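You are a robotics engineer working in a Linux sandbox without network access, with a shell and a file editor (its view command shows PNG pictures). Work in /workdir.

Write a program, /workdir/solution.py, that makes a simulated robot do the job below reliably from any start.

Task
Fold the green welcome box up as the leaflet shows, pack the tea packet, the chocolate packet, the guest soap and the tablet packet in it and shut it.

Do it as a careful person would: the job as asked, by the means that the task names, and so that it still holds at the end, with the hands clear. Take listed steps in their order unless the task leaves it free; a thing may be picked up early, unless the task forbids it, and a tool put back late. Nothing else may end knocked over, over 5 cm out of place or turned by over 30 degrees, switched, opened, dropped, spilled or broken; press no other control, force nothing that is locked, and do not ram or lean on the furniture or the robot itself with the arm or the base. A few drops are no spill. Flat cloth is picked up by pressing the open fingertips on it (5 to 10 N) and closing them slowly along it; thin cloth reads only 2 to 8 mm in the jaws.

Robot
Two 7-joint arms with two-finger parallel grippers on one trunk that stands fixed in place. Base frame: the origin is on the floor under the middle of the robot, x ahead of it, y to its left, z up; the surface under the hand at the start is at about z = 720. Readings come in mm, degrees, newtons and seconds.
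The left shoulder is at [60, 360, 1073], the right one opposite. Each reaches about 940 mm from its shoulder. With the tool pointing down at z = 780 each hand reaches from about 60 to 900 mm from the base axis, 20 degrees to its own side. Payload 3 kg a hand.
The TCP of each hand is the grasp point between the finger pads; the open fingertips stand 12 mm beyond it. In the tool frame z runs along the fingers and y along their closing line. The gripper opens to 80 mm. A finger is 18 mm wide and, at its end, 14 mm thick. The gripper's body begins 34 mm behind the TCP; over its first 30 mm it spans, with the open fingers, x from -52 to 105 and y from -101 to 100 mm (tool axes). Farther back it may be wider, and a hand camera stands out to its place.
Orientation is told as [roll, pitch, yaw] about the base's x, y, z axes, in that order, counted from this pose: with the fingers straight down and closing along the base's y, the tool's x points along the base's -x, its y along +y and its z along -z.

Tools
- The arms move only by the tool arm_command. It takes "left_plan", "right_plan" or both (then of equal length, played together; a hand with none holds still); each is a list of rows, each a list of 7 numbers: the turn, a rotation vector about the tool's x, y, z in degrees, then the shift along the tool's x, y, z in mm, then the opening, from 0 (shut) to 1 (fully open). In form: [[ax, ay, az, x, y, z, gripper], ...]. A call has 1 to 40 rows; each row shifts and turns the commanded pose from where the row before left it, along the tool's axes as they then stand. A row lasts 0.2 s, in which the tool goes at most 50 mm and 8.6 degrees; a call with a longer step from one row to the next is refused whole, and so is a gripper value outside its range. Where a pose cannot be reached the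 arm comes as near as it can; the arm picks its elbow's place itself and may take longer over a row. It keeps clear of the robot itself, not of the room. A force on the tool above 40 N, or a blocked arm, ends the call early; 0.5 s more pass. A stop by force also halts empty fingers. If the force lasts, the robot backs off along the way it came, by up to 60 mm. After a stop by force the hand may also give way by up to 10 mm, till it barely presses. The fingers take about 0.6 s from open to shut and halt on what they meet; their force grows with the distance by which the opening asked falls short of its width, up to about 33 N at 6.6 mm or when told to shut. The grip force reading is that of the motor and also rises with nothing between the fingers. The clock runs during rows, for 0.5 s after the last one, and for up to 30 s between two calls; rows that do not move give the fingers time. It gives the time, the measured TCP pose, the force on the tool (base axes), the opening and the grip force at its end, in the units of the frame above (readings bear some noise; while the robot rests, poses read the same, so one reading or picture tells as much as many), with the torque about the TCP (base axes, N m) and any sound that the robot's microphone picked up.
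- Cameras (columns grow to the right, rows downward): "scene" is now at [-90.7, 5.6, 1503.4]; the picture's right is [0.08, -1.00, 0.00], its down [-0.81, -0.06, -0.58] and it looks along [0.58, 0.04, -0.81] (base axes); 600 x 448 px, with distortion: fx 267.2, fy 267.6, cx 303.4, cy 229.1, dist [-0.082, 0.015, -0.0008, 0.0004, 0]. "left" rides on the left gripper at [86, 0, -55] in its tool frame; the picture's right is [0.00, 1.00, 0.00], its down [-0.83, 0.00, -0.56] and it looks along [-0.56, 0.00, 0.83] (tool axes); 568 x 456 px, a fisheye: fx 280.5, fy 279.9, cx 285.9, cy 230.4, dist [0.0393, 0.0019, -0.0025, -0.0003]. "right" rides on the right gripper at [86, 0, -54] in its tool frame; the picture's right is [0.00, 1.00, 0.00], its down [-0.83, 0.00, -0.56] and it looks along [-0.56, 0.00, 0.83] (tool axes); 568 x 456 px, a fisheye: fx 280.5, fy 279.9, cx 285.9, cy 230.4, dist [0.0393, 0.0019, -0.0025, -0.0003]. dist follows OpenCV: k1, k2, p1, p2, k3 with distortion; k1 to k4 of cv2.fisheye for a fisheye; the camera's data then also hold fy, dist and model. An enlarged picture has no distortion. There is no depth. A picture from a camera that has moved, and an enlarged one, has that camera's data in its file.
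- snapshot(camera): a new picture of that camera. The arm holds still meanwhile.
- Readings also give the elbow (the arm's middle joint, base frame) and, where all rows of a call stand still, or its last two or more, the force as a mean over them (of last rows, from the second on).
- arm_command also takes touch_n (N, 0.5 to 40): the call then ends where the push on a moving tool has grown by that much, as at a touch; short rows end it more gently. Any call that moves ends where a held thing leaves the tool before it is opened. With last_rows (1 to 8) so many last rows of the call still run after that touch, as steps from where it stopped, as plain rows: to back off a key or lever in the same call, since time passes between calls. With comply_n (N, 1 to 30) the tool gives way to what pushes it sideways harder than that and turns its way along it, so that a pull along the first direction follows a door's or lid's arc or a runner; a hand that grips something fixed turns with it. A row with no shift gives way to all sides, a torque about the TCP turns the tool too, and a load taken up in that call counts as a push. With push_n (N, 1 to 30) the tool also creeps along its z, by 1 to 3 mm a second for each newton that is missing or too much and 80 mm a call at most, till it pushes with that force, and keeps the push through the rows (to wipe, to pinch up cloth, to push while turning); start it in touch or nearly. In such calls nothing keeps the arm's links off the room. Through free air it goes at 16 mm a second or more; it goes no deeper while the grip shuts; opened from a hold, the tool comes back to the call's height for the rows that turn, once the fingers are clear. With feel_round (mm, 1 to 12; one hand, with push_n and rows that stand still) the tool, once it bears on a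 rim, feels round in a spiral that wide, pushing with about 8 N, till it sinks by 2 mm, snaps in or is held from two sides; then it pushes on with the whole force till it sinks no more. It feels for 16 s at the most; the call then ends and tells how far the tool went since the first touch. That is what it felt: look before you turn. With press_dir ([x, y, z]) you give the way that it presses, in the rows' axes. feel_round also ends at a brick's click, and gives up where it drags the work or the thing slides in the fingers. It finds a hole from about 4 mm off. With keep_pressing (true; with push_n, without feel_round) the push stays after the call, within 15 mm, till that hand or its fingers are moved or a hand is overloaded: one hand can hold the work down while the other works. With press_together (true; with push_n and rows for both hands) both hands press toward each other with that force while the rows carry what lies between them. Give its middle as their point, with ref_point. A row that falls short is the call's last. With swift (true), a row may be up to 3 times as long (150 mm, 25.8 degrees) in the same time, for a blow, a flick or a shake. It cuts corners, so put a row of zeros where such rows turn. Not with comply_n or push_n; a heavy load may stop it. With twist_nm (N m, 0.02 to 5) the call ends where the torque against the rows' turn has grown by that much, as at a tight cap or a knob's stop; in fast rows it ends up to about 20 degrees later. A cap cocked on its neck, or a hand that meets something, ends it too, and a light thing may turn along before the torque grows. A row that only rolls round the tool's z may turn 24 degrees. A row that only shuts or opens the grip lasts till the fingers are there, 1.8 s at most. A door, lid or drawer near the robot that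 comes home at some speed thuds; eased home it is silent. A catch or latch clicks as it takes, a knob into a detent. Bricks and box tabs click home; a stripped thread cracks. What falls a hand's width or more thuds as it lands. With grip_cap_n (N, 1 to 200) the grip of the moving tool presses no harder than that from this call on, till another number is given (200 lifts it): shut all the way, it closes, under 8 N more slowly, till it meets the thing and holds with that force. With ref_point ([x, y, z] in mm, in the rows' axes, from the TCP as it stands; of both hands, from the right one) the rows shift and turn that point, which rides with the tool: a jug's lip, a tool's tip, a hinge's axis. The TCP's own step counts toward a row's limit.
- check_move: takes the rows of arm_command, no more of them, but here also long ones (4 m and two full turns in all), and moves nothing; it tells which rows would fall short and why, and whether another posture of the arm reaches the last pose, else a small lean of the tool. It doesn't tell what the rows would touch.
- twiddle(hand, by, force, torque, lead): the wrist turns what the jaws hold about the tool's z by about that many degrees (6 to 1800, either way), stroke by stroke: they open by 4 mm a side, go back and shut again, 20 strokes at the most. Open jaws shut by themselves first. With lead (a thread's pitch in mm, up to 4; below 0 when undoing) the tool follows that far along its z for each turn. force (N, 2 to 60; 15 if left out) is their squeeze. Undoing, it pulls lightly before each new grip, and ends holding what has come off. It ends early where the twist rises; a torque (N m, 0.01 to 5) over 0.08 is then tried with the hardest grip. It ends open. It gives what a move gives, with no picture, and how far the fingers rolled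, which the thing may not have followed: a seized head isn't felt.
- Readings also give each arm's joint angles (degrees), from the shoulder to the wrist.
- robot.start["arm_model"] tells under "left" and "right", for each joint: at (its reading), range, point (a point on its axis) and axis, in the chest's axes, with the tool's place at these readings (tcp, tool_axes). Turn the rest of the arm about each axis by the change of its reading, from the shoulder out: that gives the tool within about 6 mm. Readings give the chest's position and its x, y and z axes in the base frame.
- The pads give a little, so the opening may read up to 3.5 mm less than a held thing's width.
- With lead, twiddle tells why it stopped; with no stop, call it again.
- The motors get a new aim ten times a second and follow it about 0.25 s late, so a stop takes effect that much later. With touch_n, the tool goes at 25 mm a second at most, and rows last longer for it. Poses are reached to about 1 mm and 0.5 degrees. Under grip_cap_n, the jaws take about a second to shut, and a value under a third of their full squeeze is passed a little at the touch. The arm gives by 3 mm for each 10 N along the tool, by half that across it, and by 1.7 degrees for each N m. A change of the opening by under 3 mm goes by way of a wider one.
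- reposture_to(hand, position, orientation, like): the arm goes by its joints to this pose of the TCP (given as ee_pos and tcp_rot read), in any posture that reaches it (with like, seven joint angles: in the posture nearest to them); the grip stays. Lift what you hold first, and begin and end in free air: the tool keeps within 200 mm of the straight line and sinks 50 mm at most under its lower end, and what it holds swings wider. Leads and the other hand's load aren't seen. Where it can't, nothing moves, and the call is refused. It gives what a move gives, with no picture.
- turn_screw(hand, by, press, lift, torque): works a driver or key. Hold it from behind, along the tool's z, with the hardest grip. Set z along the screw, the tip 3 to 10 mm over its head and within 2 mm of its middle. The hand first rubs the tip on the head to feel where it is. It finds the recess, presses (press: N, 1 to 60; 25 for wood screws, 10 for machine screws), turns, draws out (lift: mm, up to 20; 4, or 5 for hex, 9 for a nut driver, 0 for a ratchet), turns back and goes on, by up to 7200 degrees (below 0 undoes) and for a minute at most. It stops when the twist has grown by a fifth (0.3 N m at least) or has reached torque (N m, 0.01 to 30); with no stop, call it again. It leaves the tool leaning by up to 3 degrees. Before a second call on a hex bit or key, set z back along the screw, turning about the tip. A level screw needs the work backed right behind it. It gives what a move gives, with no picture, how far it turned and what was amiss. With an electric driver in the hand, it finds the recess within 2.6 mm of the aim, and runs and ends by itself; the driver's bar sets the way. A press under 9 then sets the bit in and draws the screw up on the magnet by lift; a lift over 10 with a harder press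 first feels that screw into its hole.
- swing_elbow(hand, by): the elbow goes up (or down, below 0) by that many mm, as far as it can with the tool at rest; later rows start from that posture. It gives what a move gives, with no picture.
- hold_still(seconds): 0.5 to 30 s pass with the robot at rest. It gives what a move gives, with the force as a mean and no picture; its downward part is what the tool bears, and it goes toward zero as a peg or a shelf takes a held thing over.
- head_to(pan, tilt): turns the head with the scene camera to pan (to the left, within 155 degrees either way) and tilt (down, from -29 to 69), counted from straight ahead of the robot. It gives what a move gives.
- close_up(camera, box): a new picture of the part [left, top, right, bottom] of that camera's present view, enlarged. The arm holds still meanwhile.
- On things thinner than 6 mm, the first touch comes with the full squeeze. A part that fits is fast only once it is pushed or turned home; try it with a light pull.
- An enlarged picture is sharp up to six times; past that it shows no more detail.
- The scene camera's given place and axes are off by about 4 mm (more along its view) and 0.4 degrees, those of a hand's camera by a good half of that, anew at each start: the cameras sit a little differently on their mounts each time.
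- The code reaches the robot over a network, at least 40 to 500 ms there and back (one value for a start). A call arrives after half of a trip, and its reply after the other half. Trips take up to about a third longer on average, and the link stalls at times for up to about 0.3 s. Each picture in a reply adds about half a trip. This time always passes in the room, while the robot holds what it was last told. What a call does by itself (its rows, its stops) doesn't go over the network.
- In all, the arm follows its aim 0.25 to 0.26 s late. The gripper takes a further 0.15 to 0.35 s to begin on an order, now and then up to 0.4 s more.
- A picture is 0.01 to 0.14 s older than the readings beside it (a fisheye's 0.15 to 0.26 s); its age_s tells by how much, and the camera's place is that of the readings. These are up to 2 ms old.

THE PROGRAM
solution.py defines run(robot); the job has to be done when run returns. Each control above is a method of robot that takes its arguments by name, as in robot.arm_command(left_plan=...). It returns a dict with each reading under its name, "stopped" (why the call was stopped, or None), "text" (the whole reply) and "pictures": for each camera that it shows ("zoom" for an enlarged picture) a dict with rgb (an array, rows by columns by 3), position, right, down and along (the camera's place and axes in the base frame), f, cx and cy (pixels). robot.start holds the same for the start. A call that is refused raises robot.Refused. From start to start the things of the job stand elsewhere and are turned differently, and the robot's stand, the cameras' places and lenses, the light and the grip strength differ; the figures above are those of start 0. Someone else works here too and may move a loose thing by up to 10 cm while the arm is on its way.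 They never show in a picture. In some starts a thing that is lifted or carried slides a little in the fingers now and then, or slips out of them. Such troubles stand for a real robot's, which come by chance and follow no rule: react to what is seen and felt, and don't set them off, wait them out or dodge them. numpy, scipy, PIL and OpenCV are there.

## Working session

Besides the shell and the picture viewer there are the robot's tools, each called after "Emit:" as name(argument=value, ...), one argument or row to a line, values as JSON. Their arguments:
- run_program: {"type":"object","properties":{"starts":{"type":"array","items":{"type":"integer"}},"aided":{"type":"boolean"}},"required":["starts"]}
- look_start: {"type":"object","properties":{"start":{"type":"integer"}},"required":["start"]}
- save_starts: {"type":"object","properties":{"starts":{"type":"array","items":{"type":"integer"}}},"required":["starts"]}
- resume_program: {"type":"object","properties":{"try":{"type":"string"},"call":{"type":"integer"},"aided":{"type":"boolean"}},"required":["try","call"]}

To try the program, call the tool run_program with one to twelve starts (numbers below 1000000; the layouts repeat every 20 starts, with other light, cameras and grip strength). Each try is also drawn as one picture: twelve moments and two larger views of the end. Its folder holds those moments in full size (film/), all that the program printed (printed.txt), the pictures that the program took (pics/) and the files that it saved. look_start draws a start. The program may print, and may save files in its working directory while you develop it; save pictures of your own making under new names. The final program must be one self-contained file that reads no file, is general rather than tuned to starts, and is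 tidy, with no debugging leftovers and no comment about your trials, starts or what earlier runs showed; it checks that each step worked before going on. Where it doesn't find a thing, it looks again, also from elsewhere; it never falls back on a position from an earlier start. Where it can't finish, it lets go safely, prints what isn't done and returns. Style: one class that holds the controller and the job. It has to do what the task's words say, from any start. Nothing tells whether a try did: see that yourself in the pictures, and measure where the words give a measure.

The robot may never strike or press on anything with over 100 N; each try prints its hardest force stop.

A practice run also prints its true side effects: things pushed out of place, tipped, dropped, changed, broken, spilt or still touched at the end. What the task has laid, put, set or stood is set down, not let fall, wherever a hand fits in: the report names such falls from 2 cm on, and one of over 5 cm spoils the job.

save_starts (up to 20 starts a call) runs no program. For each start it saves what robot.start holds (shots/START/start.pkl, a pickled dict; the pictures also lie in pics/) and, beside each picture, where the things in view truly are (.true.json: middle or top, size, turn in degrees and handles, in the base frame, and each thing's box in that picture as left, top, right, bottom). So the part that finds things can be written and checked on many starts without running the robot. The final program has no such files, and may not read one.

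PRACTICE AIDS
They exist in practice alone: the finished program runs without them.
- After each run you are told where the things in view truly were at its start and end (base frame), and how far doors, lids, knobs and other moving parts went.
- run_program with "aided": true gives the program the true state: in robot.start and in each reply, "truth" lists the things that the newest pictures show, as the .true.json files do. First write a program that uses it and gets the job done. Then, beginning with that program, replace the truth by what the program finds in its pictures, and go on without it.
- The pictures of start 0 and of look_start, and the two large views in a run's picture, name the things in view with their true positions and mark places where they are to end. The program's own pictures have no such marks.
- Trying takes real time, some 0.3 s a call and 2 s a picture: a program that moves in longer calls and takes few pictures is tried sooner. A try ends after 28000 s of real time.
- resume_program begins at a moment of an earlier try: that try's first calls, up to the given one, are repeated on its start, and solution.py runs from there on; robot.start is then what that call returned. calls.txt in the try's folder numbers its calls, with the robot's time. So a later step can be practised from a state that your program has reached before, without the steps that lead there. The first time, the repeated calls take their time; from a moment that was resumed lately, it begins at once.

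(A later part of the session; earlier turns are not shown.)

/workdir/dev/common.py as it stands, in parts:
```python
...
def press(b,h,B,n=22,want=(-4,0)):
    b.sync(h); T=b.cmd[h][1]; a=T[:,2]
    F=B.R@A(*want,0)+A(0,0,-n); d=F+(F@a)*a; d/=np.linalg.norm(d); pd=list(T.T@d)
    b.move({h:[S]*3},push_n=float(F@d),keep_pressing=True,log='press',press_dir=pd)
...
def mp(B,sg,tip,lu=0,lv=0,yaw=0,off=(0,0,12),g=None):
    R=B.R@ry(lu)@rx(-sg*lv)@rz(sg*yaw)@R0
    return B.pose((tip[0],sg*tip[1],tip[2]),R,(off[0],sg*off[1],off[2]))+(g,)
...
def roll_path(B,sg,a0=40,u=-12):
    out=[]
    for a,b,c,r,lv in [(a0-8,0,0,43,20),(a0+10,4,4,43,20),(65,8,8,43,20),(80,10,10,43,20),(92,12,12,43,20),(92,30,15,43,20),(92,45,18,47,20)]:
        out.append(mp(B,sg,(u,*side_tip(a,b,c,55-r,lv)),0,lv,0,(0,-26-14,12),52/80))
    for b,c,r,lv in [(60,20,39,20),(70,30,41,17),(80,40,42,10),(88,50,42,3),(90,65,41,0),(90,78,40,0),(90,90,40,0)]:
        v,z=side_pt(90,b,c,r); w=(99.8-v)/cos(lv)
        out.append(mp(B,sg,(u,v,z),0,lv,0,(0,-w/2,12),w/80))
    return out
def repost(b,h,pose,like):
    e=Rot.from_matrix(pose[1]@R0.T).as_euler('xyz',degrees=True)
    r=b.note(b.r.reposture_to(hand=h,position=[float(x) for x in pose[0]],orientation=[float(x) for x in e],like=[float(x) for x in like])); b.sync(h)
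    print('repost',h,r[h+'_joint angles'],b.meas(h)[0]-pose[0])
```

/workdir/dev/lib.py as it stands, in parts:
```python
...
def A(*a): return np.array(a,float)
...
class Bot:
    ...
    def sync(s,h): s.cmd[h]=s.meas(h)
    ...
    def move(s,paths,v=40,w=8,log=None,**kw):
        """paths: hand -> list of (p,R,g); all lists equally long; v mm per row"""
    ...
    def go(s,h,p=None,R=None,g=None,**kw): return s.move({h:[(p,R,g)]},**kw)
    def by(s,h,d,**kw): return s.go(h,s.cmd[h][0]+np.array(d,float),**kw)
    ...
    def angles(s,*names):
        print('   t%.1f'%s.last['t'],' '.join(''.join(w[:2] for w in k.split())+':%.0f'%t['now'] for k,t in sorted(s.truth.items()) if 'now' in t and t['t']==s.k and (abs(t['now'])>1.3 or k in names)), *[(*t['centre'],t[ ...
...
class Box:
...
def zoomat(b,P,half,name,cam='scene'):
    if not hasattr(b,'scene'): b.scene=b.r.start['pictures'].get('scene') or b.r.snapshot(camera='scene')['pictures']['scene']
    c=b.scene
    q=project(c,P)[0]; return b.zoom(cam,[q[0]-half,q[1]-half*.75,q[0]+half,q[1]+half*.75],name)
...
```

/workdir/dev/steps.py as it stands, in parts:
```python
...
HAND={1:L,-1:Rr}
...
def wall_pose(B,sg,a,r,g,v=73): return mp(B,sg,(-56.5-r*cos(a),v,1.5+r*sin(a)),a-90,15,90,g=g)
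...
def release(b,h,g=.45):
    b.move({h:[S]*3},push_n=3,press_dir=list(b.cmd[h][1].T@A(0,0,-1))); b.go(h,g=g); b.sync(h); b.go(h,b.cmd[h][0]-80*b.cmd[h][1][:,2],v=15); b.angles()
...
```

```bash
cd /workdir/dev; cat common.py; cat steps.py; cat e41.py; cat mk.sh last.sh cat.py
```

```text
import numpy as np
import time
S=(None,None,None)
sin=lambda a:np.sin(np.radians(a)); cos=lambda a:np.cos(np.radians(a))
def steps(a,b,d): return np.linspace(a,b,int(np.ceil(abs(b-a)/d))+1)[1:]
def hold(b,h,B,tip,T,off,n=22,g=1,want=(0,0)):
    b.move({h:[B.pose((tip[0],tip[1],7),T,off)+(g,)]})
    b.by(h,[0,0,-12],v=2,touch_n=3); a=T[:,2]
    F=B.R@A(*want,0)+A(0,0,-n); d=F+(F@a)*a; d/=np.linalg.norm(d); pd=list(T.T@d)
    b.move({h:[S]*3},push_n=float(F@d),keep_pressing=True,log='press',press_dir=pd)
    for k in range(2):
        e=(F+b.F(h))*A(1,1,0)
        if np.linalg.norm(e)<2.5: break
        b.move({h:[(b.cmd[h][0]+e/7,None,None),S,S]},v=.5,push_n=float(F@d),keep_pressing=True,log='trim',press_dir=pd)
def joints(b): print('   J',b.last['left_joint angles'],b.last['right_joint angles'])
def rowsfor(start,poses):
    p0,Ra=start[:2]; out=[]
    for q in poses:
        p,R=q[:2]; g=q[2] if len(q)>2 and q[2] is not None else 1
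        out.append([float(x) for x in (*np.degrees(Rot.from_matrix(Ra.T@R).as_rotvec()),*(Ra.T@(p-p0)),g)]); p0,Ra=p,R
    return out
def check(b,paths):
    return b.r.check_move(**{h+'_plan':rowsfor(b.cmd[h],paths[h]) for h in paths})
def press(b,h,B,n=22,want=(-4,0)):
    b.sync(h); T=b.cmd[h][1]; a=T[:,2]
    F=B.R@A(*want,0)+A(0,0,-n); d=F+(F@a)*a; d/=np.linalg.norm(d); pd=list(T.T@d)
    b.move({h:[S]*3},push_n=float(F@d),keep_pressing=True,log='press',press_dir=pd)
def Rv(ax,a): return Rot.from_rotvec(np.radians(a)*np.array(ax,float)).as_matrix()
def edge_lift(b,P,B,e,n,T0,side,N,h1,path,between=None,W=44,bias=2.5,end=-2):
    """e: edge point (u,v) midway between fingers; n inward unit (u,v); side: +-1, lateral side of corner 1 along t=z x n; path: [(inward,height)] of the edge"""
    n=B.R@A(*n,0); t=np.cross([0,0,1.],n)*side; up=A(0,0,1); hw=W/2+14
    sx=np.sign(n@T0[:,0]); sy=np.sign(t@T0[:,1]); c1=A(9*sx,hw*sy,12); c2=A(9*sx,-hw*sy,12)
    E=B.P(*e,0); g=W/80
    def R(roll,yaw): return Rv(np.cross(t,n),yaw)@Rv(np.cross(t,up),roll)@Rv(np.cross(up,n),1)@T0
    def pose(c,p,roll,yaw): Q=R(roll,yaw); return (p-Q@c,Q,g)
    p1=E+hw*t-4*n
    b.move({P:[pose(c1,p1+25*up,-1.5,bias)]}); b.sync(P); b.move({P:[pose(c1,p1+3*up,-1.5,bias),S]},v=10); b.sync(P)
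    b.by(P,[0,0,-8],v=.8,touch_n=1.5)
    if between: between()
    b.by(P,2*n+.3*up,v=1); pd=list(b.cmd[P][1].T@n)
    b.move({P:[S]*5},push_n=N,press_dir=pd,log='push'); b.angles()
    p1=b.cmd[P][0]+b.cmd[P][1]@c1; print('corner1',B.R.T@(p1-B.o)); rho=np.degrees(np.arcsin((h1-1.5)/(2*hw)))
    hs=[q[1] for q in path]; ins=[q[0] for q in path]; d1=np.interp(h1,hs,ins)
    w=[pose(c1,p1+up*h1*s+n*d1*s*s,-1.5+(rho+1.5)*s,bias) for s in steps(0,1,.25)]
    b.move({P:w},push_n=N,press_dir=pd,log='lift1',v=3); b.angles(); p1=b.cmd[P][0]+b.cmd[P][1]@c1
    w=[pose(c1,p1,rho,end+2)]; p2=w[-1][0]+w[-1][1]@c2
    w.append(pose(c2,p2,rho,end))
    b.move({P:w},push_n=N,press_dir=pd,log='hand',w=2); b.angles()
    p2=b.cmd[P][0]+b.cmd[P][1]@c2; print('corner2',B.R.T@(p2-B.o),b.F(Rr))
    return p2,lambda p,roll=rho,yaw=end:pose(c2,p,roll,yaw),rho
def chain(a,rel,ls):
    th=np.cumsum([a]+list(rel)); return A(sum(l*cos(x) for l,x in zip(ls,th)),sum(l*sin(x) for l,x in zip(ls,th))),th[-1]
def mp(B,sg,tip,lu=0,lv=0,yaw=0,off=(0,0,12),g=None):
    R=B.R@ry(lu)@rx(-sg*lv)@rz(sg*yaw)@R0
    return B.pose((tip[0],sg*tip[1],tip[2]),R,(off[0],sg*off[1],off[2]))+(g,)
def side_pt(a,b,c,r):
    (s,z),th=chain(a,(b,c),(59.1,6.75,r)); return 98.3+s+1.5*sin(th),1.5+z-1.5*cos(th)
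def side_tip(a,b,c,ov,lv,L=55):
    if a+b+c>=90-lv: return side_pt(a,b,c,L-ov)
    v,z=side_pt(a,b,c,L); return v-ov*sin(lv),z-ov*cos(lv)
def roll_path(B,sg,a0=40,u=-12):
    out=[]
    for a,b,c,r,lv in [(a0-8,0,0,43,20),(a0+10,4,4,43,20),(65,8,8,43,20),(80,10,10,43,20),(92,12,12,43,20),(92,30,15,43,20),(92,45,18,47,20)]:
        out.append(mp(B,sg,(u,*side_tip(a,b,c,55-r,lv)),0,lv,0,(0,-26-14,12),52/80))
    for b,c,r,lv in [(60,20,39,20),(70,30,41,17),(80,40,42,10),(88,50,42,3),(90,65,41,0),(90,78,40,0),(90,90,40,0)]:
        v,z=side_pt(90,b,c,r); w=(99.8-v)/cos(lv)
        out.append(mp(B,sg,(u,v,z),0,lv,0,(0,-w/2,12),w/80))
    return out
def repost(b,h,pose,like):
    e=Rot.from_matrix(pose[1]@R0.T).as_euler('xyz',degrees=True)
    r=b.note(b.r.reposture_to(hand=h,position=[float(x) for x in pose[0]],orientation=[float(x) for x in e],like=[float(x) for x in like])); b.sync(h)
    print('repost',h,r[h+'_joint angles'],b.meas(h)[0]-pose[0])
BACK_EAR=[(76,190,45,0,35,-75),(76,136,30,0,35,-75),(52,140,28,0,30,-74),(38,136,31,0,29,-67),(26,126,32,0,27,-56),(18,113,32,0,23,-44),(15,97,32,-1,20,-32),(17,82,32,-4,17,-20),(25,66,35,-8,20,-8)]
FRONT_EAR=[(-85,175,50,-18,30,20),(-82,131,28,-18,30,20),(-62.6,129.6,31.7,-15,30,18.5),(-50.7,124.8,34.5,-11,30,16.5),(-41,116,36.7,-7,30,13),(-31,105,38,-3,30,5),(-20,93,38,0,30,0),(-19,80,37.6,0,30,0),(-26,67,36.3,0,30,0)]
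HAND={1:L,-1:Rr}
def fork(B,sg,u,v,z,lu,lv,yaw): return mp(B,sg,(u,v,z),lu,lv,yaw,(0,40,12),1)
def pinch_pose(B,sg,a,r,g,v=45): return mp(B,sg,(-56.5-r*cos(a),v,1.5+r*sin(a)),a-90,10,-90,g=g)
def unpress(b,h,dz=10):
    z=b.meas(h)[0][2]+dz
    for k in range(3):
        b.sync(h); r=b.go(h,A(*b.meas(h)[0][:2],z),v=3)
        if not r['stopped']: break
    b.sync(h)
def side_hold(b,B,sg):
    h=HAND[sg]; p=mp(B,sg,(0,190,80),0,20,-90,(9,0,12),1)
    repost(b,h,p,[10,35,15,145,-50,0,-30])
    hold(b,h,B,(0,sg*190),p[1],(9,0,12),n=24)
def ears(b,B,sg):
    h=HAND[sg]; F=lambda w:fork(B,sg,*w)
    b.go(h,g=1); repost(b,h,F((76,215,90,0,35,-75)),[50,22,-36,142,79,47,-132])
    r=b.move({h:[F(w) for w in BACK_EAR]},v=14,log='be'); b.note(b.r.hold_still(seconds=3)); b.angles(); joints(b)
    b.move({h:[F(w) for w in BACK_EAR[:-5:-1]]+[F((26,150,50,0,27,-56)),F((10,180,110,0,27,-30)),F((-85,180,90,-18,30,20))]},v=25,log='out'); b.angles(); b.sync(h); joints(b)
    r=b.move({h:[F(w) for w in FRONT_EAR]},v=14,log='fe'); b.note(b.r.hold_still(seconds=3)); b.angles(); joints(b)
    b.move({h:[F(w) for w in FRONT_EAR[:-4:-1]]+[F((-22,120,42,0,30,0)),F((-22,150,110,0,20,0))]},v=25,log='out'); b.angles(); b.sync(h)
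def front_pinch(b,B,sg,a=70):
    h=HAND[sg]; b.go(h,g=.5); repost(b,h,pinch_pose(B,sg,a,95,.5),[-15,22,47,147,-70,12,5])
    b.move({h:[pinch_pose(B,sg,a,24,.5),S]},v=15); b.sync(h);b.move({h:[pinch_pose(B,sg,a,24,.5),S]},v=15); b.go(h,g=0,log='pinch'); b.angles()
def side_lift(b,B,sg,N=5,h1=15,top=92):
    P,H=HAND[sg],HAND[-sg]; nm='left' if sg>0 else 'right'
    repost(b,P,mp(B,sg,(0,245,110),0,0,-90),[-20,30,35,145,-50,20,-30])
    ls=(59.1,6.75,55); ed=lambda a:chain(a,A(.8,.8)*min(a,14),ls)[0]
    aa=np.arange(0,30.1,1.); path=[(120.85-ed(a)[0],ed(a)[1]) for a in aa]
    p2,pose,rho=edge_lift(b,P,B,(-11,sg*219.2),(0,-sg),B.T(-90*sg),sg,N,h1,path,between=lambda:press(b,H,B,14,(0,0)),W=22,bias=8,end=2)
    c2=A(-9,-25,12); q=B.R.T@(p2-B.o)*A(1,sg,1); ov=17-q[2]
    al0=np.degrees(np.arctan2(15.5,q[1]-98.3)); r0=np.hypot(15.5,q[1]-98.3); print(q,al0,r0)
    def pt(al):
        r=r0-np.interp(al,[al0,25],[0,3]); lu=np.interp(al,[25,60],[rho,22])
        return mp(B,sg,(q[0],98.3+r*cos(al),1.5+r*sin(al)-ov),-lu,0,-92,c2)
    a0=al0
    for a in (25,45,70,top):
        r=b.move({P:[pt(t) for t in steps(a0,a,3)]},v=12,log=f'to{a}'); b.angles(); a0=a
        if r['stopped'] or b.truth[nm+' outer wall']['now']<4: return
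    b.note(b.r.hold_still(seconds=3)); b.angles()
    b.move({P:[pt(t) for t in steps(top,45,8)]},v=25,log='back'); b.angles(); b.by(P,[10,30*sg,30]); b.angles(); joints(b)
def swing_front(b,B,sg,a,n=14):
    h=HAND[sg]; b.move({h:[S]*3},push_n=3,press_dir=list(b.cmd[h][1].T@A(0,0,-1)))
    b.move({h:[pinch_pose(B,sg,a,24,0),S]},v=3,w=4,log='swing'); b.sync(h); b.move({h:[pinch_pose(B,sg,a,24,0),S]},v=3,w=4); press(b,h,B,n,(0,0)); b.angles()
def wall_pose(B,sg,a,r,g,v=73): return mp(B,sg,(-56.5-r*cos(a),v,1.5+r*sin(a)),a-90,15,90,g=g)
def wall_pinch(b,B,sg,a=70):
    h=HAND[sg]; b.go(h,g=.45); repost(b,h,wall_pose(B,sg,a,115,.45,75),[-35,35,68,150,-102,35,-152])
    b.move({h:[wall_pose(B,sg,a,26,.45,68),S]},v=15); b.sync(h); b.move({h:[wall_pose(B,sg,a,26,.45,68),S]},v=15)
    b.go(h,g=.09); b.move({h:[wall_pose(B,sg,a,21,.09,70),wall_pose(B,sg,a,21,.09,76),S]},v=2,log='hook'); b.angles()
    b.move({h:[wall_pose(B,sg,a,21,.09,74.5),wall_pose(B,sg,a,10,.09,74.5)]},v=1,touch_n=2,log='palm'); b.angles()
    b.go(h,g=0,log='pinch'); b.angles(); p,R=b.meas(h); q=B.R.T@(p+R@A(0,0,12)-B.o); r=np.hypot(q[0]+56.5,q[2]-1.5); print('r',r,q); return r,q[1]*sg
def release(b,h,g=.45):
    b.move({h:[S]*3},push_n=3,press_dir=list(b.cmd[h][1].T@A(0,0,-1))); b.go(h,g=g); b.sync(h); b.go(h,b.cmd[h][0]-80*b.cmd[h][1][:,2],v=15); b.angles()
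def roll(b,B,sg):
    P=HAND[sg]; W=roll_path(B,sg,45,-10)
    b.go(P,g=W[0][2]); repost(b,P,(W[0][0]+A(0,15*sg,30),W[0][1]),[39,22,-20,144,76,27,-52])
    b.move({P:W[:1]},v=15); b.sync(P)
    for i,j in ((1,5),(5,8),(8,10),(10,12),(12,14)):
        r=b.move({P:[w for w in W[i:j]]+[S]*2},v=8,log=f'W{j}'); b.angles()
        if r['stopped']: return
    b.move({P:[S]*8},push_n=15,log='palm'); b.angles()
    b.go(P,g=0,log='shut'); b.angles()
    b.go(P,g=.5); b.angles(); b.by(P,[0,0,70]); b.angles()
def roll2(b,B,sg,u=-10):
    P=HAND[sg]; W=roll_path(B,sg,45,u)
    b.go(P,g=W[0][2]); repost(b,P,(W[0][0]+A(0,15*sg,30),W[0][1]),[39,22,-20,144,76,27,-52])
    b.move({P:W[:1]},v=15); b.sync(P)
    for i,j in ((1,8),(8,10)):
        r=b.move({P:[w for w in W[i:j]]+[S]*2},v=8,log=f'W{j}'); b.angles()
    for w,z in ((36,36),(27,33),(19,30),(12,27)):
        r=b.move({P:[mp(B,sg,(u,99.8,z),0,0,0,(0,w/2,12),w/80),S,S]},v=4,w=4,log=f'sq{w}',grip_cap_n=15); b.angles()
        if r['stopped'] or r[P+'_grip_width']>w+4: break
def clamp(b,B,sg,n,f,u=-10):
    P=HAND[sg]; b.sync(P)
    for k in range(2):
        w=b.last[P+'_grip_width']; z=b.meas(P)[0][2]-732
        b.move({P:[mp(B,sg,(u,99.8,z),0,0,0,(0,w/2,12),0)]+[(None,None,0)]*3},v=3,grip_cap_n=f); b.sync(P)
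        if abs(b.last[P+'_grip_width']-w)<1.5: break
    b.move({P:[S]*6},push_n=n,keep_pressing=True,log='palm'); b.angles()
def brace(b,B,sg,r,v):
    H,P=HAND[sg],HAND[-sg]
    b.move({H:[wall_pose(B,sg,84,r,0,v),S]},v=3,w=4,log='swing'); b.angles()
    b.go(P,g=0); repost(b,P,mp(B,-sg,(60,200,260)),[20,15,10,130,0,40,20])
    b.move({P:[mp(B,-sg,(160,50,260)),mp(B,-sg,(160,50,190))]}); b.move({P:[mp(B,-sg,(52,50,195)),S]},v=15); b.angles()
    b.move({H:[wall_pose(B,sg,93.5,r,0,v),S,S]},v=3,w=3,log='swing'); b.angles(); print(b.last[H+'_wrist_torque'])
    press(b,H,B,14,(0,0)); b.angles(); print(b.last[H+'_wrist_torque'])
    b.move({P:[mp(B,-sg,(100,50,195))]},v=8); b.angles(); b.move({P:[mp(B,-sg,(110,50,260)),mp(B,-sg,(0,200,260))]}); b.angles(); print(b.last[H+'_wrist_torque'])
def roll3(b,B,sg):
    P=HAND[sg]; W=roll_path(B,sg,45,-10)
    b.go(P,g=W[0][2]); repost(b,P,(W[0][0]+A(0,15*sg,30),W[0][1]),[39,22,-20,144,76,27,-52])
    b.move({P:W[:1]},v=15); b.sync(P)
    for i,j in ((1,8),(8,11),(11,14)):
        r=b.move({P:[w for w in W[i:j]]+[S]},v=10,log=f'W{j}'); b.angles()
    b.move({P:[S]*8},push_n=15,log='palm'); b.angles()
    b.move({P:[S]*8},push_n=25,log='palm'); b.angles()
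    b.move({P:[S]*3},push_n=3); b.go(P,g=.6); b.angles(); b.by(P,[0,0,70]); b.angles()
def wing_pose(B,sg,e,rho,z=116,lv=62,yaw=-90,w=40,turn=0):
    R=B.R@rz(sg*turn)@rx(-sg*lv)@rz(sg*yaw)@R0; k=-np.sign(yaw)
    y=w/2+(14 if e>90+turn else 0)
    return B.pose((56.5-rho*sin(e)+1.5*cos(e),sg*(87+rho*cos(e)+1.5*sin(e)),z),R,(-9*k,sg*k*y,12))+(w/80,)
WINGP=[(-25,40,0),(0,36,0),(20,36,0),(40,36,4),(60,36,10),(80,36,16),(100,36,22),(110,37,26),(120,28,28),(134,28,28)]
def run(robot):
    b=Bot(robot); B=Box(465.3,-1,0); sg=-1; P=Rr; H=L
    release(b,H)
    r,v=wall_pinch(b,B,1,76); t=b.truth['green welcome box']['centre']; dy=t[1]-B.o[1]; B=Box(465.3,t[1],0); v-=dy
    brace(b,B,1,r,v)
    if b.truth['back wall']['now']>85: roll3(b,B,sg)
    zoomat(b,B.P(0,0,30),60,'end')
#!/bin/bash
cd /workdir/dev; cat lib.py "$@" > ../solution.py; python3 -m py_compile ../solution.py
#!/bin/bash
d=$(ls -d /workdir/runs/* | tail -1); cat $d/log.txt | cut -c1-330
import sys,glob
from PIL import Image
d=sorted(glob.glob('/workdir/runs/*'))[-1] if len(sys.argv)<2 or not sys.argv[1].isdigit() else glob.glob('/workdir/runs/%s_*'%sys.argv[1])[0]
pats=[a for a in sys.argv[1:] if not a.isdigit()] or ['']
fs=[f for f in sorted(glob.glob(d+'/[0-9][0-9]_*.png')) if any(p in f.split('/')[-1] for p in pats)]
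ims=[Image.open(f) for f in fs]; n=len(ims); c=min(n,3 if n!=4 else 2); w,h=(600,456) if n<=6 else (450,342)
if n>9: c=4
o=Image.new('RGB',(c*w,-(-n//c)*h))
for i,m in enumerate(ims): m.thumbnail((w,h)); o.paste(m,(i%c*w,i//c*h))
o.save('/workdir/all.png'); print([f.split('/')[-1] for f in fs])
```

```bash
cd /workdir/dev; cat geom.py; cat kin.py; cat t6.py; cat ov.py; for e in e19 e20 e21 e23 e24 e31 e32 e39; do echo "## $e"; cat $e.py; done
```

```text
import numpy as np, cv2
from lib import *
def mirror(P,su=1,sv=1): return [(su*u,sv*v) for u,v in P]
def rect(u0,u1,v0,v1): return [(u0,v0),(u1,v0),(u1,v1),(u0,v1)]
EAR=[(59,95),(59,145.5),(98,145.5),(112,122),(112,95)]
WING=[(118,87),(122,100),(130,111),(140,120),(150,127),(160,133),(163,135),(198,135),(215,87)]
PAN={'front':(None,'u',-56.5,rect(-114.9,-56.5,-95.5,95.5)),'back':(None,'u',56.5,rect(56.5,115.5,-95.5,95.5)),
 'lid':('back','u',115.5,rect(115.5,225,-86,86)),'flap':('lid','u',225,rect(225,277.4,-81,81))}
for n,s in (('L',1),('R',-1)):
    PAN['fe'+n]=('front','v',95*s,mirror(EAR,-1,s)); PAN['be'+n]=('back','v',95*s,mirror(EAR,1,s)); PAN['w'+n]=('lid','v',87*s,mirror(WING,1,s))
    PAN['o'+n]=(None,'v',98.3*s,rect(-56.5,56.5,98.3*s,157.4*s)); PAN['t'+n]=('o'+n,'v',157.4*s,rect(-52.5,52.5,157.4*s,164.15*s)); PAN['i'+n]=('t'+n,'v',164.15*s,rect(-52,52,164.15*s,221*s))
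def samp(P,d=2.):
    P=np.array(P,float); out=[]
    for a,b in zip(P,np.roll(P,-1,0)): out+=list(np.linspace(a,b,int(np.linalg.norm(b-a)/d)+2))
    lo,hi=P.min(0),P.max(0)
    out+=[(u,v) for u in np.arange(lo[0],hi[0],4) for v in np.arange(lo[1],hi[1],4) if cv2.pointPolygonTest(P.astype(np.float32),(float(u),float(v)),False)>0]
    return np.c_[np.array(out),np.full(len(out),1.5)]
PTS={k:samp(p[3]) for k,p in PAN.items()}
def frames(ang):
    F={None:(np.eye(3),np.zeros(3))}
    for k,(par,ax,c,_) in PAN.items():
        a=ang.get(k,0)*np.sign(c); R=ry(-a) if ax=='u' else rx(a); o=A(c,0,1.5) if ax=='u' else A(0,c,1.5)
        Rp,tp=F[par]; F[k]=(Rp@R,Rp@(o-R@o)+tp)
    return F
def parts(w):
    h=w/2; out={'body':(-32,32,-101,101,-100,-34),'block':(-52,-30,-18,18,-100,-44),'cam':(70,105,-15,15,-75,-40),'arm':(30,80,-15,15,-100,-60),'wrist':(-50,50,-50,50,-260,-100)}
    for n,s in (('+',1),('-',-1)):
        out['tip'+n]=(-9,9,*sorted((s*h,s*(h+14))),-6.5,12); out['shank'+n]=(-10.5,10.5,*sorted((s*(h+3),s*(h+24))),-34,-6.5)
    return out
def clear(p,R,g,ang,lim=8,skip=()):
    F=frames(ang); out={}; p=p-A(0,0,720)
    for n,bx in parts(80*g).items():
        lo,hi=A(*bx[0::2]),A(*bx[1::2]); c,e=(lo+hi)/2,(hi-lo)/2
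        z=p[2]+R[2]@c-np.abs(R[2])@e
        if z<lim: out[n+'/table']=round(z,1)
        for k,P in PTS.items():
            if k in skip: continue
            q=np.abs((P@F[k][0].T+F[k][1]-p)@R-c)-e; d=(np.linalg.norm(np.maximum(q,0),axis=1)+np.minimum(q.max(1),0)).min()-1.5
            if d<lim: out[n+'/'+k]=round(d,1)
    return {k:float(v) for k,v in out.items()}
def push(p,R,g,ang,k,a0,a1=150):
    """smallest angle >= a0 of panel k at which it is clear of the fingers"""
    for a in np.arange(a0,a1,1.):
        c=clear(p,R,g,dict(ang,**{k:a}),0,[x for x in PTS if x!=k])
        if not any(x.endswith('/'+k) for x in c): return a
    return a1
import numpy as np
from scipy.spatial.transform import Rotation as Rot
class Arm:
    def __init__(s,m,chest=(0,0,1073.)):
        s.q0=np.radians(m['at']); s.ax=np.array(m['axis'],float); s.ax/=np.linalg.norm(s.ax,axis=1)[:,None]
        s.pt=np.array(m['point'],float)+chest; s.p0=np.array(m['tcp'],float)+chest; s.R0=np.array(m['tool_axes'],float).T
        s.lo,s.hi=np.radians(m['range']).T
    def fk(s,q):
        R=np.eye(3); t=np.zeros(3); ax=[]; pt=[]
        Q=Rot.from_rotvec(s.ax*(q-s.q0)[:,None]).as_matrix()
        for i in range(7):
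            ax.append(R@s.ax[i]); pt.append(R@s.pt[i]+t)
            t=t+R@(s.pt[i]-Q[i]@s.pt[i]); R=R@Q[i]
        p=R@s.p0+t; ax=np.array(ax); pt=np.array(pt)
        return p,R@s.R0,np.vstack([np.cross(ax,p-pt).T/300,ax.T]),pt
    def ik(s,p,R,q,pull=0.,ref=None,n=40):
        q=np.array(q,float)
        for i in range(n):
            p1,R1,J,_=s.fk(q); e=np.r_[(p-p1)/300,Rot.from_matrix(R@R1.T).as_rotvec()]
            Ji=J.T@np.linalg.inv(J@J.T+1e-4*np.eye(6)); d=Ji@e
            if pull and i<n-8: d+=(np.eye(7)-Ji@J)@(pull*(ref-q))
            elif np.abs(e).max()<1e-4: break
            q=np.clip(q+d*min(1,.3/max(np.abs(d).max(),1e-9)),s.lo,s.hi)
        return q,np.abs(e).max()
    def margin(s,q): return np.degrees(np.minimum(q-s.lo,s.hi-q))
from geom import *
from kin import *
import builtins,pickle; print=builtins.print
st=pickle.load(open('../shots/0/start.pkl','rb')); arm={h:Arm(st['arm_model'][h]) for h in (L,Rr)}
def best(h,poses,n=40,show=4):
    a=arm[h]; rng=np.random.default_rng(0); out=[]
    for k in range(n):
        q,e=a.ik(*poses[0][:2],rng.uniform(a.lo,a.hi)*.5+np.radians([10,0,0,60,0,20,0]),n=60)
        if e>1e-3 or abs(a.fk(q)[3][3][1])<250 or abs(q[0])>1.4 or abs(q[2])>1.4: continue
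        Q=[q]
        for p in poses[1:]:
            q,e=a.ik(*p[:2],q)
            if e>1e-3: break
            Q.append(q)
        else:
            Q=np.array(Q); out.append((min(a.margin(q).min() for q in Q),np.degrees(np.abs(np.diff(Q,axis=0)).sum(0).max()) if len(Q)>1 else 0,np.degrees(Q[0]),np.degrees(Q[-1]),a.fk(Q[0])[3][3],min(np.linalg.svd(a.fk(q)[2])[1][-1] for q in Q)))
    out.sort(key=lambda o:-o[0]+.1*o[1])
    for o in out[:show]: print('margin %.0f travel %.0f'%o[:2],o[2].round(),o[3].round(),'elbow',o[4].round(),'sv %.2f'%o[5])
if __name__=='__main__':
  print(arm[L].fk(np.radians([133.1, -39.7, -101.8, 144.5, 136.7, -16.5, -116.3]))[0], arm[Rr].fk(np.radians([-5.3, 33.2, 15.2, 155.8, -47.5, -16.2, -35.3]))[0])
  for x in (373,450):
    B=Box(x,0,0)
    ori=lambda lu,lv,yaw:B.R@ry(lu)@rx(-lv)@rz(yaw)@R0
    fork=lambda u,v,z,lu,lv,yaw:B.pose((u,v,z),ori(lu,lv,yaw),(0,40,12))+(1,)
    print('back ear',x); best(L,[fork(*w) for w in [(76,230,80,0,35,-75),(76,136,30,0,35,-75),(52,140,28,0,30,-74),(38,136,31,0,29,-67),(26,126,32,0,27,-56),(18,113,32,0,23,-44),(15,97,32,-1,20,-32),(17,82,32,-4,17,-20),(25,68,35,-8,20,-8)]],80,6)
    print('front ear'); best(L,[fork(*w) for w in [(-85,190,80,-18,30,20),(-80,131,28,-18,30,20),(-62.6,129.6,31.7,-15,30,18.5),(-50.7,124.8,34.5,-11,30,16.5),(-41,116,36.7,-7,30,13),(-31,105,38,-3,30,5),(-20,93,38,0,30,0),(-19,80,37.6,0,30,0),(-25.8,69,36.3,0,30,0)]],80,6)
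from lib import *
import geom,sys
def overlay(c,B,ang,keys,scale=2):
    im=cv2.resize(c['rgb'],None,fx=scale,fy=scale,interpolation=cv2.INTER_CUBIC); F=geom.frames(ang)
    im=(255*(im/255.)**.6).astype(np.uint8)
    cols=[(255,0,0),(255,255,0),(0,255,255),(255,0,255),(255,255,255),(0,0,255)]
    for k,col in zip(keys,cols):
        P=np.array(geom.PAN[k][3],float)
        for z in (0,3):
            Q=np.concatenate([np.linspace(a,b,30) for a,b in zip(P,np.roll(P,-1,0))]); Q=np.c_[Q,np.full(len(Q),z)]@F[k][0].T+F[k][1]
            W=Q@B.R.T+B.o; ok=(W-c['position'])@c['along']>5
            q=(project(c,W[ok])+.5)*scale-.5
            cv2.polylines(im,[np.clip(q,-5000,5000).astype(np.int32)],False,col,1)
    return im
if __name__=='__main__':
    c=pickle.load(open('/workdir/runs/055_start0/06_lz2.pkl','rb')); print(c['rgb'].shape,c['position'])
    Image.fromarray(overlay(c,Box(465,-6.7,0),dict(front=91.4,back=82.3,feL=89.7,beL=89.7,oL=90.2,tL=66.5,iL=113.4),['front','oL','tL','iL','feL'])).save('/workdir/all.png')
## e19
def run(robot):
    b=Bot(robot); B=Box(365.04,24.62,1.42); H,P=Rr,L
    Z=lambda n:(zoomat(b,B.P(0,0,20),75,n))
    b.by(P,[-3,0,8],v=4)
    T=B.T(-90); off=(0,14,12); v=24; N=10
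    b.move({P:[B.pose((-119,v,4),T,off)+(0,),S]}); b.sync(P); r=b.by(P,[0,0,-8],v=.8,touch_n=1.5); z0=b.meas(P)[0][2]
    press(b,H,B,26,(-5,0))
    b.by(P,B.R@A(2,0,0.3),v=1); pd=list(T.T@B.R@A(1,0,0))
    b.move({P:[S]*5},push_n=N,press_dir=pd,log='push'); b.angles()
    p0=b.cmd[P][0].copy()
    b.move({P:[(p0+B.R@A(58.5*(1-cos(a)),0,58.5*sin(a)),None,None) for a in steps(0,24,3)]},push_n=N,press_dir=pd,log='lift'); b.angles(); print(b.F(H))
    b.move({P:[(p0+B.R@A(-7,0,12),None,None),S]},v=8,log='back'); b.angles(); b.sync(P)
    b.move({P:[(p0+B.R@A(-4,0,1.5),None,None),(p0+B.R@A(-1,0,1.5),None,None),S]},v=8,log='re'); b.angles(); b.sync(P)
    b.move({P:[S]*4},push_n=8,press_dir=pd,log='push'); b.angles()
    p0=b.cmd[P][0].copy()
    b.move({P:[(p0+B.R@A(58.5*(cos(7)-cos(a)),0,58.5*(sin(a)-sin(7))),None,None) for a in steps(7,45,4)]},push_n=8,press_dir=pd,log='lift2'); b.angles(); print(b.F(H))
    T=B.T(0,pitch=1); off=(-9,0,12)
    b.move({P:[B.pose((-126,v,22),B.T(-90),(0,14,12))+(None,),B.pose((-122,0,12),T,off)+(.3,),S]},v=15,log='re'); b.angles(); b.sync(P)
    if b.truth['front wall']['now']<16: return
    def pt(a):
        al=np.interp(a,[25,70],[0,25]); Ta=B.T(0,pitch=-al)
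        w=lambda r:A(-56.5-r*cos(a)-1.5*sin(a),0,1.5+r*sin(a)-1.5*cos(a))
        tip=w(45) if a>90-al else w(58.5)+13.5*A(sin(al),0,-cos(al))
        tip[2]=max(tip[2],3)
        return B.pose(tip,Ta,off)+(None,)
    a0=24
    for a,wait in ((65,0),(90,8),(107,0)):
        b.move({P:[pt(t) for t in steps(a0,a,6)]},v=8,log=''); still(b,P,4,f'to{a}'); b.angles()
        if wait: b.note(robot.hold_still(seconds=wait)); still(b,P,4); b.angles()
        a0=a-35
        b.move({P:[pt(t) for t in steps(a,a0,11)]},v=10); b.angles()
    b.note(robot.hold_still(seconds=3)); b.angles(); joints(b)
## e20
def run(robot):
    b=Bot(robot); B=Box(365.04,24.62,1.42); H,P=Rr,L
    off=(-9,0,12)
    def pt(a):
        al=np.interp(a,[15,60],[0,25]); Ta=B.T(0,pitch=-al)
        w=lambda r:A(-56.5-r*cos(a)-1.5*sin(a),0,1.5+r*sin(a)-1.5*cos(a))
        tip=w(45) if a>90-al else w(58.5)+13.5*A(sin(al),0,-cos(al))
        tip[2]=max(tip[2],3)
        return B.pose(tip,Ta,off)+(None,)
    b.move({P:[B.pose((-118,0,4),B.T(0),off)+(None,)]},v=8)
    a0=15
    for a,wait,back in ((65,0,20),(90,8,40),(110,0,45),(125,0,50)):
        r=b.move({P:[pt(t) for t in steps(a0,a,6)]},v=8,log=''); still(b,P,4,f'to{a}'); b.angles()
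        if r['stopped']: break
        if wait: b.note(robot.hold_still(seconds=wait)); still(b,P,4); b.angles()
        a0=back
        b.move({P:[pt(t) for t in steps(a,a0,11)]},v=10); still(b,P,3); b.angles()
    b.note(robot.hold_still(seconds=3)); b.angles(); joints(b)
## e21
def run(robot):
    b=Bot(robot); B=Box(365.9,24.62,1.42); H,P=Rr,L
    off=(-9,0,12)
    b.by(H,[0,0,40]); b.sync(H)
    TH=B.T(yaw=90,roll=15); oH=(9,0,12)
    b.move({H:[B.pose((40,-120,120),B.T(yaw=150,pitch=15),oH)+(1,),B.pose((0,-180,30),TH,oH)+(1,)]},log='hgo'); b.sync(H); joints(b)
    hold(b,H,B,(0,-180),TH,oH,n=24,want=(-2,0))
    def pt(a,v=-40):
        al=np.interp(a,[15,60,120,170],[0,25,25,10]); Ta=B.T(0,pitch=-al)
        w=lambda r:A(-56.5-r*cos(a)-1.5*sin(a),v,1.5+r*sin(a)-1.5*cos(a))
        tip=w(45) if a>90-al else w(58.5)+13.5*A(sin(al),0,-cos(al))
        tip[2]=max(tip[2],3)
        if a>180-al: tip[2]+=18*sin(a-180+al)
        return B.pose(tip,Ta,off)+(0,)
    a0=50
    b.move({P:[pt(a0)]},v=15); b.sync(P)
    for a,wait,back in ((145,0,65),(163,0,75),(163,15,75),(176,0,80)):
        r=b.move({P:[pt(t) for t in steps(a0,a,8)]},v=8,log='',touch_n=None) if 0 else b.move({P:[pt(t) for t in steps(a0,a,8)]},v=8,log='')
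        still(b,P,3,f'to{a}'); b.angles()
        if r['stopped']: break
        if wait: b.note(robot.hold_still(seconds=wait)); still(b,P,3); b.angles()
        a0=back
        b.move({P:[pt(t) for t in steps(a,a0,11)]},v=10); still(b,P,3); b.angles()
    b.note(robot.hold_still(seconds=15)); b.angles(); joints(b)
## e23
def run(robot):
    b=Bot(robot); B=Box(374,23.3,-.5); H,P=Rr,L
    b.by(P,[-50,0,15],v=10); b.by(P,[0,0,60]); b.sync(P); b.angles()
    b.by(H,[0,0,14],v=5); b.sync(H)
    TH=B.T(yaw=90,roll=20); oH=(9,0,12)
    b.move({H:[B.pose((0,-190,12),TH,oH)+(1,)],P:[B.pose((270,-30,100),B.T(0),(9,0,12))+(.55,)]}); b.sync(H); b.sync(P)
    ls=(59,109.5,52.4); rel=lambda a:A(.82,.2)*min(a,16)
    ed=lambda a:chain(a,rel(a),ls)
    path=[(220.9-ed(a)[0][0],ed(a)[0][1]) for a in np.arange(0,16.1,1.)]
    p2,pose,rho=edge_lift(b,P,B,(277.4,-22),(-1,0),B.T(0),-1,2.8,24,path,between=lambda:hold(b,H,B,(0,-190),TH,oH,n=27,want=(2,0)),W=60)
    a1=np.interp(24,[q[1] for q in path],np.arange(0,16.1,1.)); q=B.R.T@(p2-B.o); u0=q[0]-ed(a1)[0][0]; print('a1',a1,'u0',u0)
    def pt(a):
        (u,z),th=ed(a); d=A(cos(th),0,sin(th)); tip=A(u0+u,q[1],z)
        ov=np.interp(a,[a1,35,45,70],[24-q[2],11,11,20])
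        tip=tip+(A(0,0,-ov) if th<90 else -ov*d)
        return pose(B.P(*tip),np.interp(a,[50,80],[rho,0]))
    a0=a1
    for a in (12,20,30,45,70,110,130,136):
        r=b.move({P:[pt(t) for t in steps(a0,a,2 if a<50 else 4)]},v=15,log=f'to{a}'); b.angles(); a0=a
        if r['stopped']: return
    b.note(robot.hold_still(seconds=3)); b.angles()
    b.move({P:[pt(t) for t in steps(136,60,6)]},v=30,log='back'); b.angles(); b.by(P,[0,0,40]); b.angles(); joints(b)
## e24
def run(robot):
    b=Bot(robot); B=Box(373,23.3,-.5); H,P=Rr,L
    ls=(59,109.5,52.4); rel=lambda a:A(.8,.2)*min(a,14)
    ed=lambda a:chain(a,rel(a),ls)
    Q=b.cmd[P][1]; c2=A(9,-44,12); p2=b.cmd[P][0]+Q@c2; n=B.R@A(-1,0,0)
    q=B.R.T@(p2-B.o); aa=np.arange(0,20,.5); a1=np.interp(q[2]+10,[ed(a)[0][1] for a in aa],aa); u0=q[0]-ed(a1)[0][0]; print(q,a1,u0)
    def pt(a,R=Q):
        (u,z),th=ed(a); d=A(cos(th),0,sin(th)); tip=A(np.interp(a,[60,80],[u0,56.5])+u,q[1],z); ov=np.interp(a,[60,80],[10,18])
        tip=tip+(A(0,0,-ov) if th<90 else -ov*d)
        return (B.P(*tip)-R@c2,R,None)
    a0=a1
    for a in (20,35,62,100,139):
        r=b.move({P:[pt(t) for t in steps(a0,a,2 if a<40 else 4)]},v=15,log=f'to{a}'); b.angles(); a0=a
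        print('  c2',B.R.T@(b.meas(P)[0]+Q@c2-B.o),B.R.T@(A(*b.truth['tuck flap']['handles'][0])-B.o))
        if r['stopped']: return
    b.note(robot.hold_still(seconds=5)); b.angles()
    b.move({P:[pt(t) for t in steps(136,58,6)]},v=30,log='back'); b.angles(); b.by(P,[0,0,40]); b.angles(); joints(b)
## e31
def run(robot):
    b=Bot(robot); B=Box(373,23.3,-.5); H,P=Rr,L
    b.by(P,[0,0,25]); b.by(P,[-40,250,0]); b.sync(P)
    unpress(b,H)
    b.move({H:[mp(B,-1,(0,200,110),0,20,-90,(9,0,12),1),pinch_pose(B,-1,85,100,.6)]},log='H'); b.sync(H)
    b.move({H:[pinch_pose(B,-1,85,24,.6)]},v=15); b.go(H,g=0,log='pinch'); b.angles()
    B=Box(465,0,0)
    b.move({H:[pinch_pose(B,-1,85,24,0),S]},v=15,log='shift'); b.sync(H); b.move({H:[pinch_pose(B,-1,85,24,0),S]},v=15,log='shift'); b.angles()
    b.go(H,g=.6); b.move({H:[pinch_pose(B,-1,85,100,.6),mp(B,-1,(-30,180,110),0,10,-90,g=1)]}); b.angles(); b.sync(H)
    side_hold(b,B,-1); ears(b,B,1); unpress(b,H); b.by(H,[0,-20,90]); b.sync(H)
    side_hold(b,B,1); ears(b,B,-1); unpress(b,P); b.by(P,[0,20,90]); b.angles()
## e32
def run(robot):
    b=Bot(robot); B=Box(465.3,-1.5,0)
    front_pinch(b,B,-1); side_lift(b,B,1)
## e39
def run(robot):
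    b=Bot(robot); B=Box(465,-1.7,0); sg=-1; P=Rr; H=L
    release(b,Rr); b.by(Rr,[0,-120,60]); b.by(L,[0,0,120])
    r=wall_pinch(b,B,1); side_lift(b,B,-1); b.by(P,[0,-20,80])
    down=lambda:list(b.cmd[H][1].T@A(0,0,-1))
    b.move({H:[S]*3},push_n=3,press_dir=down())
    b.move({H:[wall_pose(B,1,84,r,0),S]},v=3,w=4,log='swing'); b.angles()
    b.go(P,g=0); repost(b,P,mp(B,sg,(60,200,260)),[20,15,10,130,0,40,20])
    b.move({P:[mp(B,sg,(160,50,260)),mp(B,sg,(160,50,190))]}); b.move({P:[mp(B,sg,(54,50,195)),S]},v=15); b.angles()
    b.move({H:[wall_pose(B,1,91.5,r,0),S,S]},v=3,w=3,log='swing'); b.angles(); print(b.last['left_wrist_torque'])
    press(b,H,B,16,(0,0)); b.angles(); print(b.last['left_wrist_torque'])
    b.move({P:[mp(B,sg,(100,50,195))]},v=8); b.angles(); b.move({P:[mp(B,sg,(110,50,260)),mp(B,sg,(0,200,260))]}); b.angles()
    if b.truth['back wall']['now']>85: roll(b,B,sg)
    zoomat(b,B.P(0,0,30),60,'end')
```

```bash
cd /workdir; ls runs/059_start0; cat runs/059_start0/log.txt | cut -c1-260; tail -5 runs/059_start0/calls.txt
```

```text
01_end.pkl
01_end.png
calls.txt
film
film.png
log.txt
pics
printed.txt
solution.py
   t377.2 bawa:78 frwa:80 lebaea:74 lefrea:77 leouwa:38 rifrea:77 tufl:2 (465.0, 0.0, 721.0, -90.0, 0)
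repost left [-44.2, 32.6, 69.2, 150.8, -98.0, 19.9, -159.9] [-0.3 -0.3  0.5]
t386.1 hook l [401.   76.6 754.2] err[ 0.1 -1.5  1.1] 0.2d F[-0.4 -0.8  0. ] g6.9 
   t386.1 bawa:78 frwa:78 lebaea:74 lefrea:76 leouwa:38 ribaea:77 rifrea:77 (465.0, 0.0, 721.0, -90.0, 0)
t388.4 palm l [401.7  75.6 749.2] err[0. 0. 0.] 0.0d F[0.1 0.8 0.1] g6.9 stopped in row 9 (left hand): F changed by as much as was asked; the c
   t388.4 bawa:78 frwa:78 lebaea:74 lefrea:76 leouwa:38 ribaea:77 rifrea:77 (465.0, -1.0, 721.0, -90.0, 0)
t389.6 pinch l [401.7  75.6 749.2] err[0. 0. 0.] 0.0d F[0.5 0.1 0.4] g3.0 
   t389.6 bawa:77 frwa:76 lebaea:74 lefrea:76 leouwa:38 ribaea:77 rifrea:77 (465.0, 0.0, 721.0, -90.0, 0)
r 17.00142999763379 [-60.8  73.5  17.9]
t390.9 swing l [405.8  75.9 750. ] err[-0.   0.3  0.1] 0.2d F[-0.2 -0.7  0.6] g3.0 
   t390.9 bawa:76 frwa:84 lebaea:74 lefrea:78 leouwa:38 ribaea:77 rifrea:78 (465.0, 0.0, 722.0, -90.0, 0)
repost right [13.0, -3.3, 5.9, 135.1, 0.4, 48.4, 18.7] [ 0.8  0.3 -0.4]
   t397.4 bawa:90 frwa:84 lebaea:86 lefrea:78 leouwa:37 li:6 rifrea:78 tufl:2 (465.0, 0.0, 722.0, -90.0, 0)
t399.3 swing l [410.5  76.8 750.8] err[-0.   1.2  0.8] 1.5d F[-2.1  0.4  1.6] g2.5 
   t399.3 bawa:90 frwa:91 lebaea:85 lefrea:86 leliwi:-10 leouwa:36 li:6 rifrea:86 tufl:4 (465.0, 0.0, 722.0, -91.0, 1)
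[0.09, -0.77, -0.29]
t400.5 press l [410.6  76.4 749.9] err[0. 0. 0.] 0.0d F[-4.3  3.2 13.7] g2.5 
   t400.5 bawa:90 frwa:91 lebaea:85 lefrea:86 leliwi:-9 leouwa:35 li:6 rifrea:86 tufl:4 (465.0, -1.0, 721.0, -91.0, 0)
[0.22, -1.0, -0.3]
   t402.4 bawa:90 frwa:91 lebaea:86 lefrea:86 leouwa:35 li:1 rifrea:86 tufl:2 (467.0, -1.0, 722.0, -90.0, 0)
   t405.2 bawa:90 frwa:91 lebaea:86 lefrea:86 leouwa:35 ribaea:85 rifrea:87 (467.0, -1.0, 722.0, -90.0, 0)
[0.35, -0.92, -0.05]
repost right [41.2, 13.6, -24.5, 149.4, 66.3, 27.0, -44.7] [-0.2  0.1  0.3]
t416.4 W8 r [455.6 -81.6 796.8] err[ 0.3 -0.4  1.6] 0.5d F[-0.5 -3.3  3.2] g48.7 
   t416.4 frwa:91 lebaea:86 lefrea:87 leouwa:35 ribaea:90 rifrea:90 riinwa:10 riouwa:90 riwato:66 (467.0, -1.0, 721.0, -90.0, 0)
t418.4 W11 r [456.1 -81.2 763.2] err[0.8 0.5 1.6] 0.4d F[ 0.7 -3.7  3.1] g37.2 
   t418.4 bawa:90 frwa:91 lebaea:87 lefrea:87 leouwa:35 ribaea:90 rifrea:90 riinwa:36 riouwa:90 riwato:99 (468.0, 0.0, 721.0, -90.0, 0)
t419.8 W14 r [457.  -89.8 760. ] err[1.7 5.1 7.4] 1.1d F[-2.   5.5 15. ] g18.8 
   t419.8 bawa:90 frwa:91 lebaea:87 lefrea:87 leouwa:35 ribaea:90 rifrea:90 riinwa:74 riouwa:89 riwato:90 (468.0, 1.0, 721.0, -90.0, 0)
t422.1 palm r [457.  -90.1 760. ] err[0. 0. 0.] 0.0d F[-1.9  5.  15.5] g18.4 
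   t422.1 bawa:90 frwa:91 lebaea:87 lefrea:87 leouwa:35 ribaea:89 rifrea:90 riinwa:75 riouwa:89 riwato:89 (468.0, 1.0, 721.0, -90.0, 0)
t424.3 palm r [457.1 -90.3 760. ] err[0. 0. 0.] 0.0d F[-3.3  3.5 24.2] g18.4 
   t424.3 bawa:90 frwa:91 lebaea:87 lefrea:87 leouwa:35 ribaea:89 rifrea:90 riinwa:76 riouwa:89 riwato:88 (468.0, 1.0, 721.0, -90.0, 0)
t426.3  r [456.3 -95.  760.1] err[0. 0. 0.] 0.0d F[ 0.3  0.8 -1.1] g9.5 stopped in row 3 (right hand): the held thing left the tool; the commanded pose is now the heard: click, click
   t427.8 frwa:91 lebaea:87 lefrea:87 leouwa:35 ribaea:90 rifrea:90 riinwa:99 riouwa:90 riwato:80 (468.0, 0.0, 722.0, -90.0, 0)
   t428.8 frwa:91 lebaea:87 lefrea:87 leouwa:35 ribaea:90 rifrea:90 riinwa:99 riouwa:90 riwato:80 (468.0, 0.0, 722.0, -90.0, 0)
212 426.3 s arm_command
213 427.8 s arm_command
214 428.8 s arm_command
215 428.9 s snapshot
216 429.1 s close_up
```

View /workdir/start0/pics/000_scene.png

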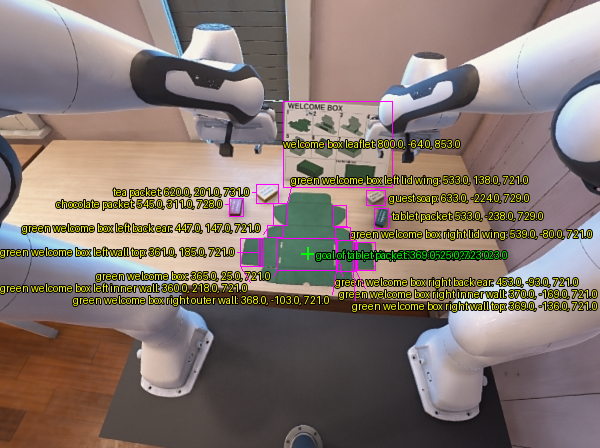

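```bash
cd /workdir/dev; cat >> steps.py <<'E'
def roll4(b,B,sg,a0=45,u=-10):
    P=HAND[sg]; W=roll_path(B,sg,a0,u)
    b.go(P,g=W[0][2]); repost(b,P,(W[0][0]+A(0,15*sg,30),W[0][1]),[39,22,-20,144,76,27,-52])
    b.move({P:W[:1]},v=15); b.sync(P)
    for i,j in ((1,8),(8,11)):
        r=b.move({P:[w for w in W[i:j]]+[S]},v=10,log=f'W{j}'); b.angles()
    for w,z in ((27,30),(18,31),(9,32),(0,32)):
        r=b.move({P:[mp(B,sg,(u,99.8,z),0,0,0,(0,max(w,9)/2,12),w/80),S,S]},v=4,w=4,log=f'sq{w}'); b.angles()
    b.go(P,g=.6); b.angles(); b.by(P,[0,0,70]); b.angles()
def plain_pinch(b,B,sg,a=88,v=60,r=20,n=14):
    h=HAND[sg]; b.go(h,g=.45); repost(b,h,wall_pose(B,sg,a,115,.45,v),[-35,35,68,150,-102,35,-152])
    b.move({h:[wall_pose(B,sg,a,r+8,.45,v),S]},v=15); b.sync(h); b.move({h:[wall_pose(B,sg,a,r+4,.45,v),S]},v=15)
    b.go(h,g=0,log='pinch'); b.angles()
    if n: press(b,h,B,n,(0,0)); b.angles()
E
cat > e42.py <<'E'
def run(robot):
    b=Bot(robot); B=Box(468,0,0)
    release(b,L); b.by(L,[0,120,60]); b.angles()
    plain_pinch(b,B,-1)
    roll4(b,B,1,33)
    release(b,Rr); b.by(Rr,[0,-120,60]); b.by(L,[0,120,60]); b.angles()
    zoomat(b,B.P(0,0,30),60,'end')
E
./mk.sh common.py steps.py e42.py
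```

```text
(no output)
```

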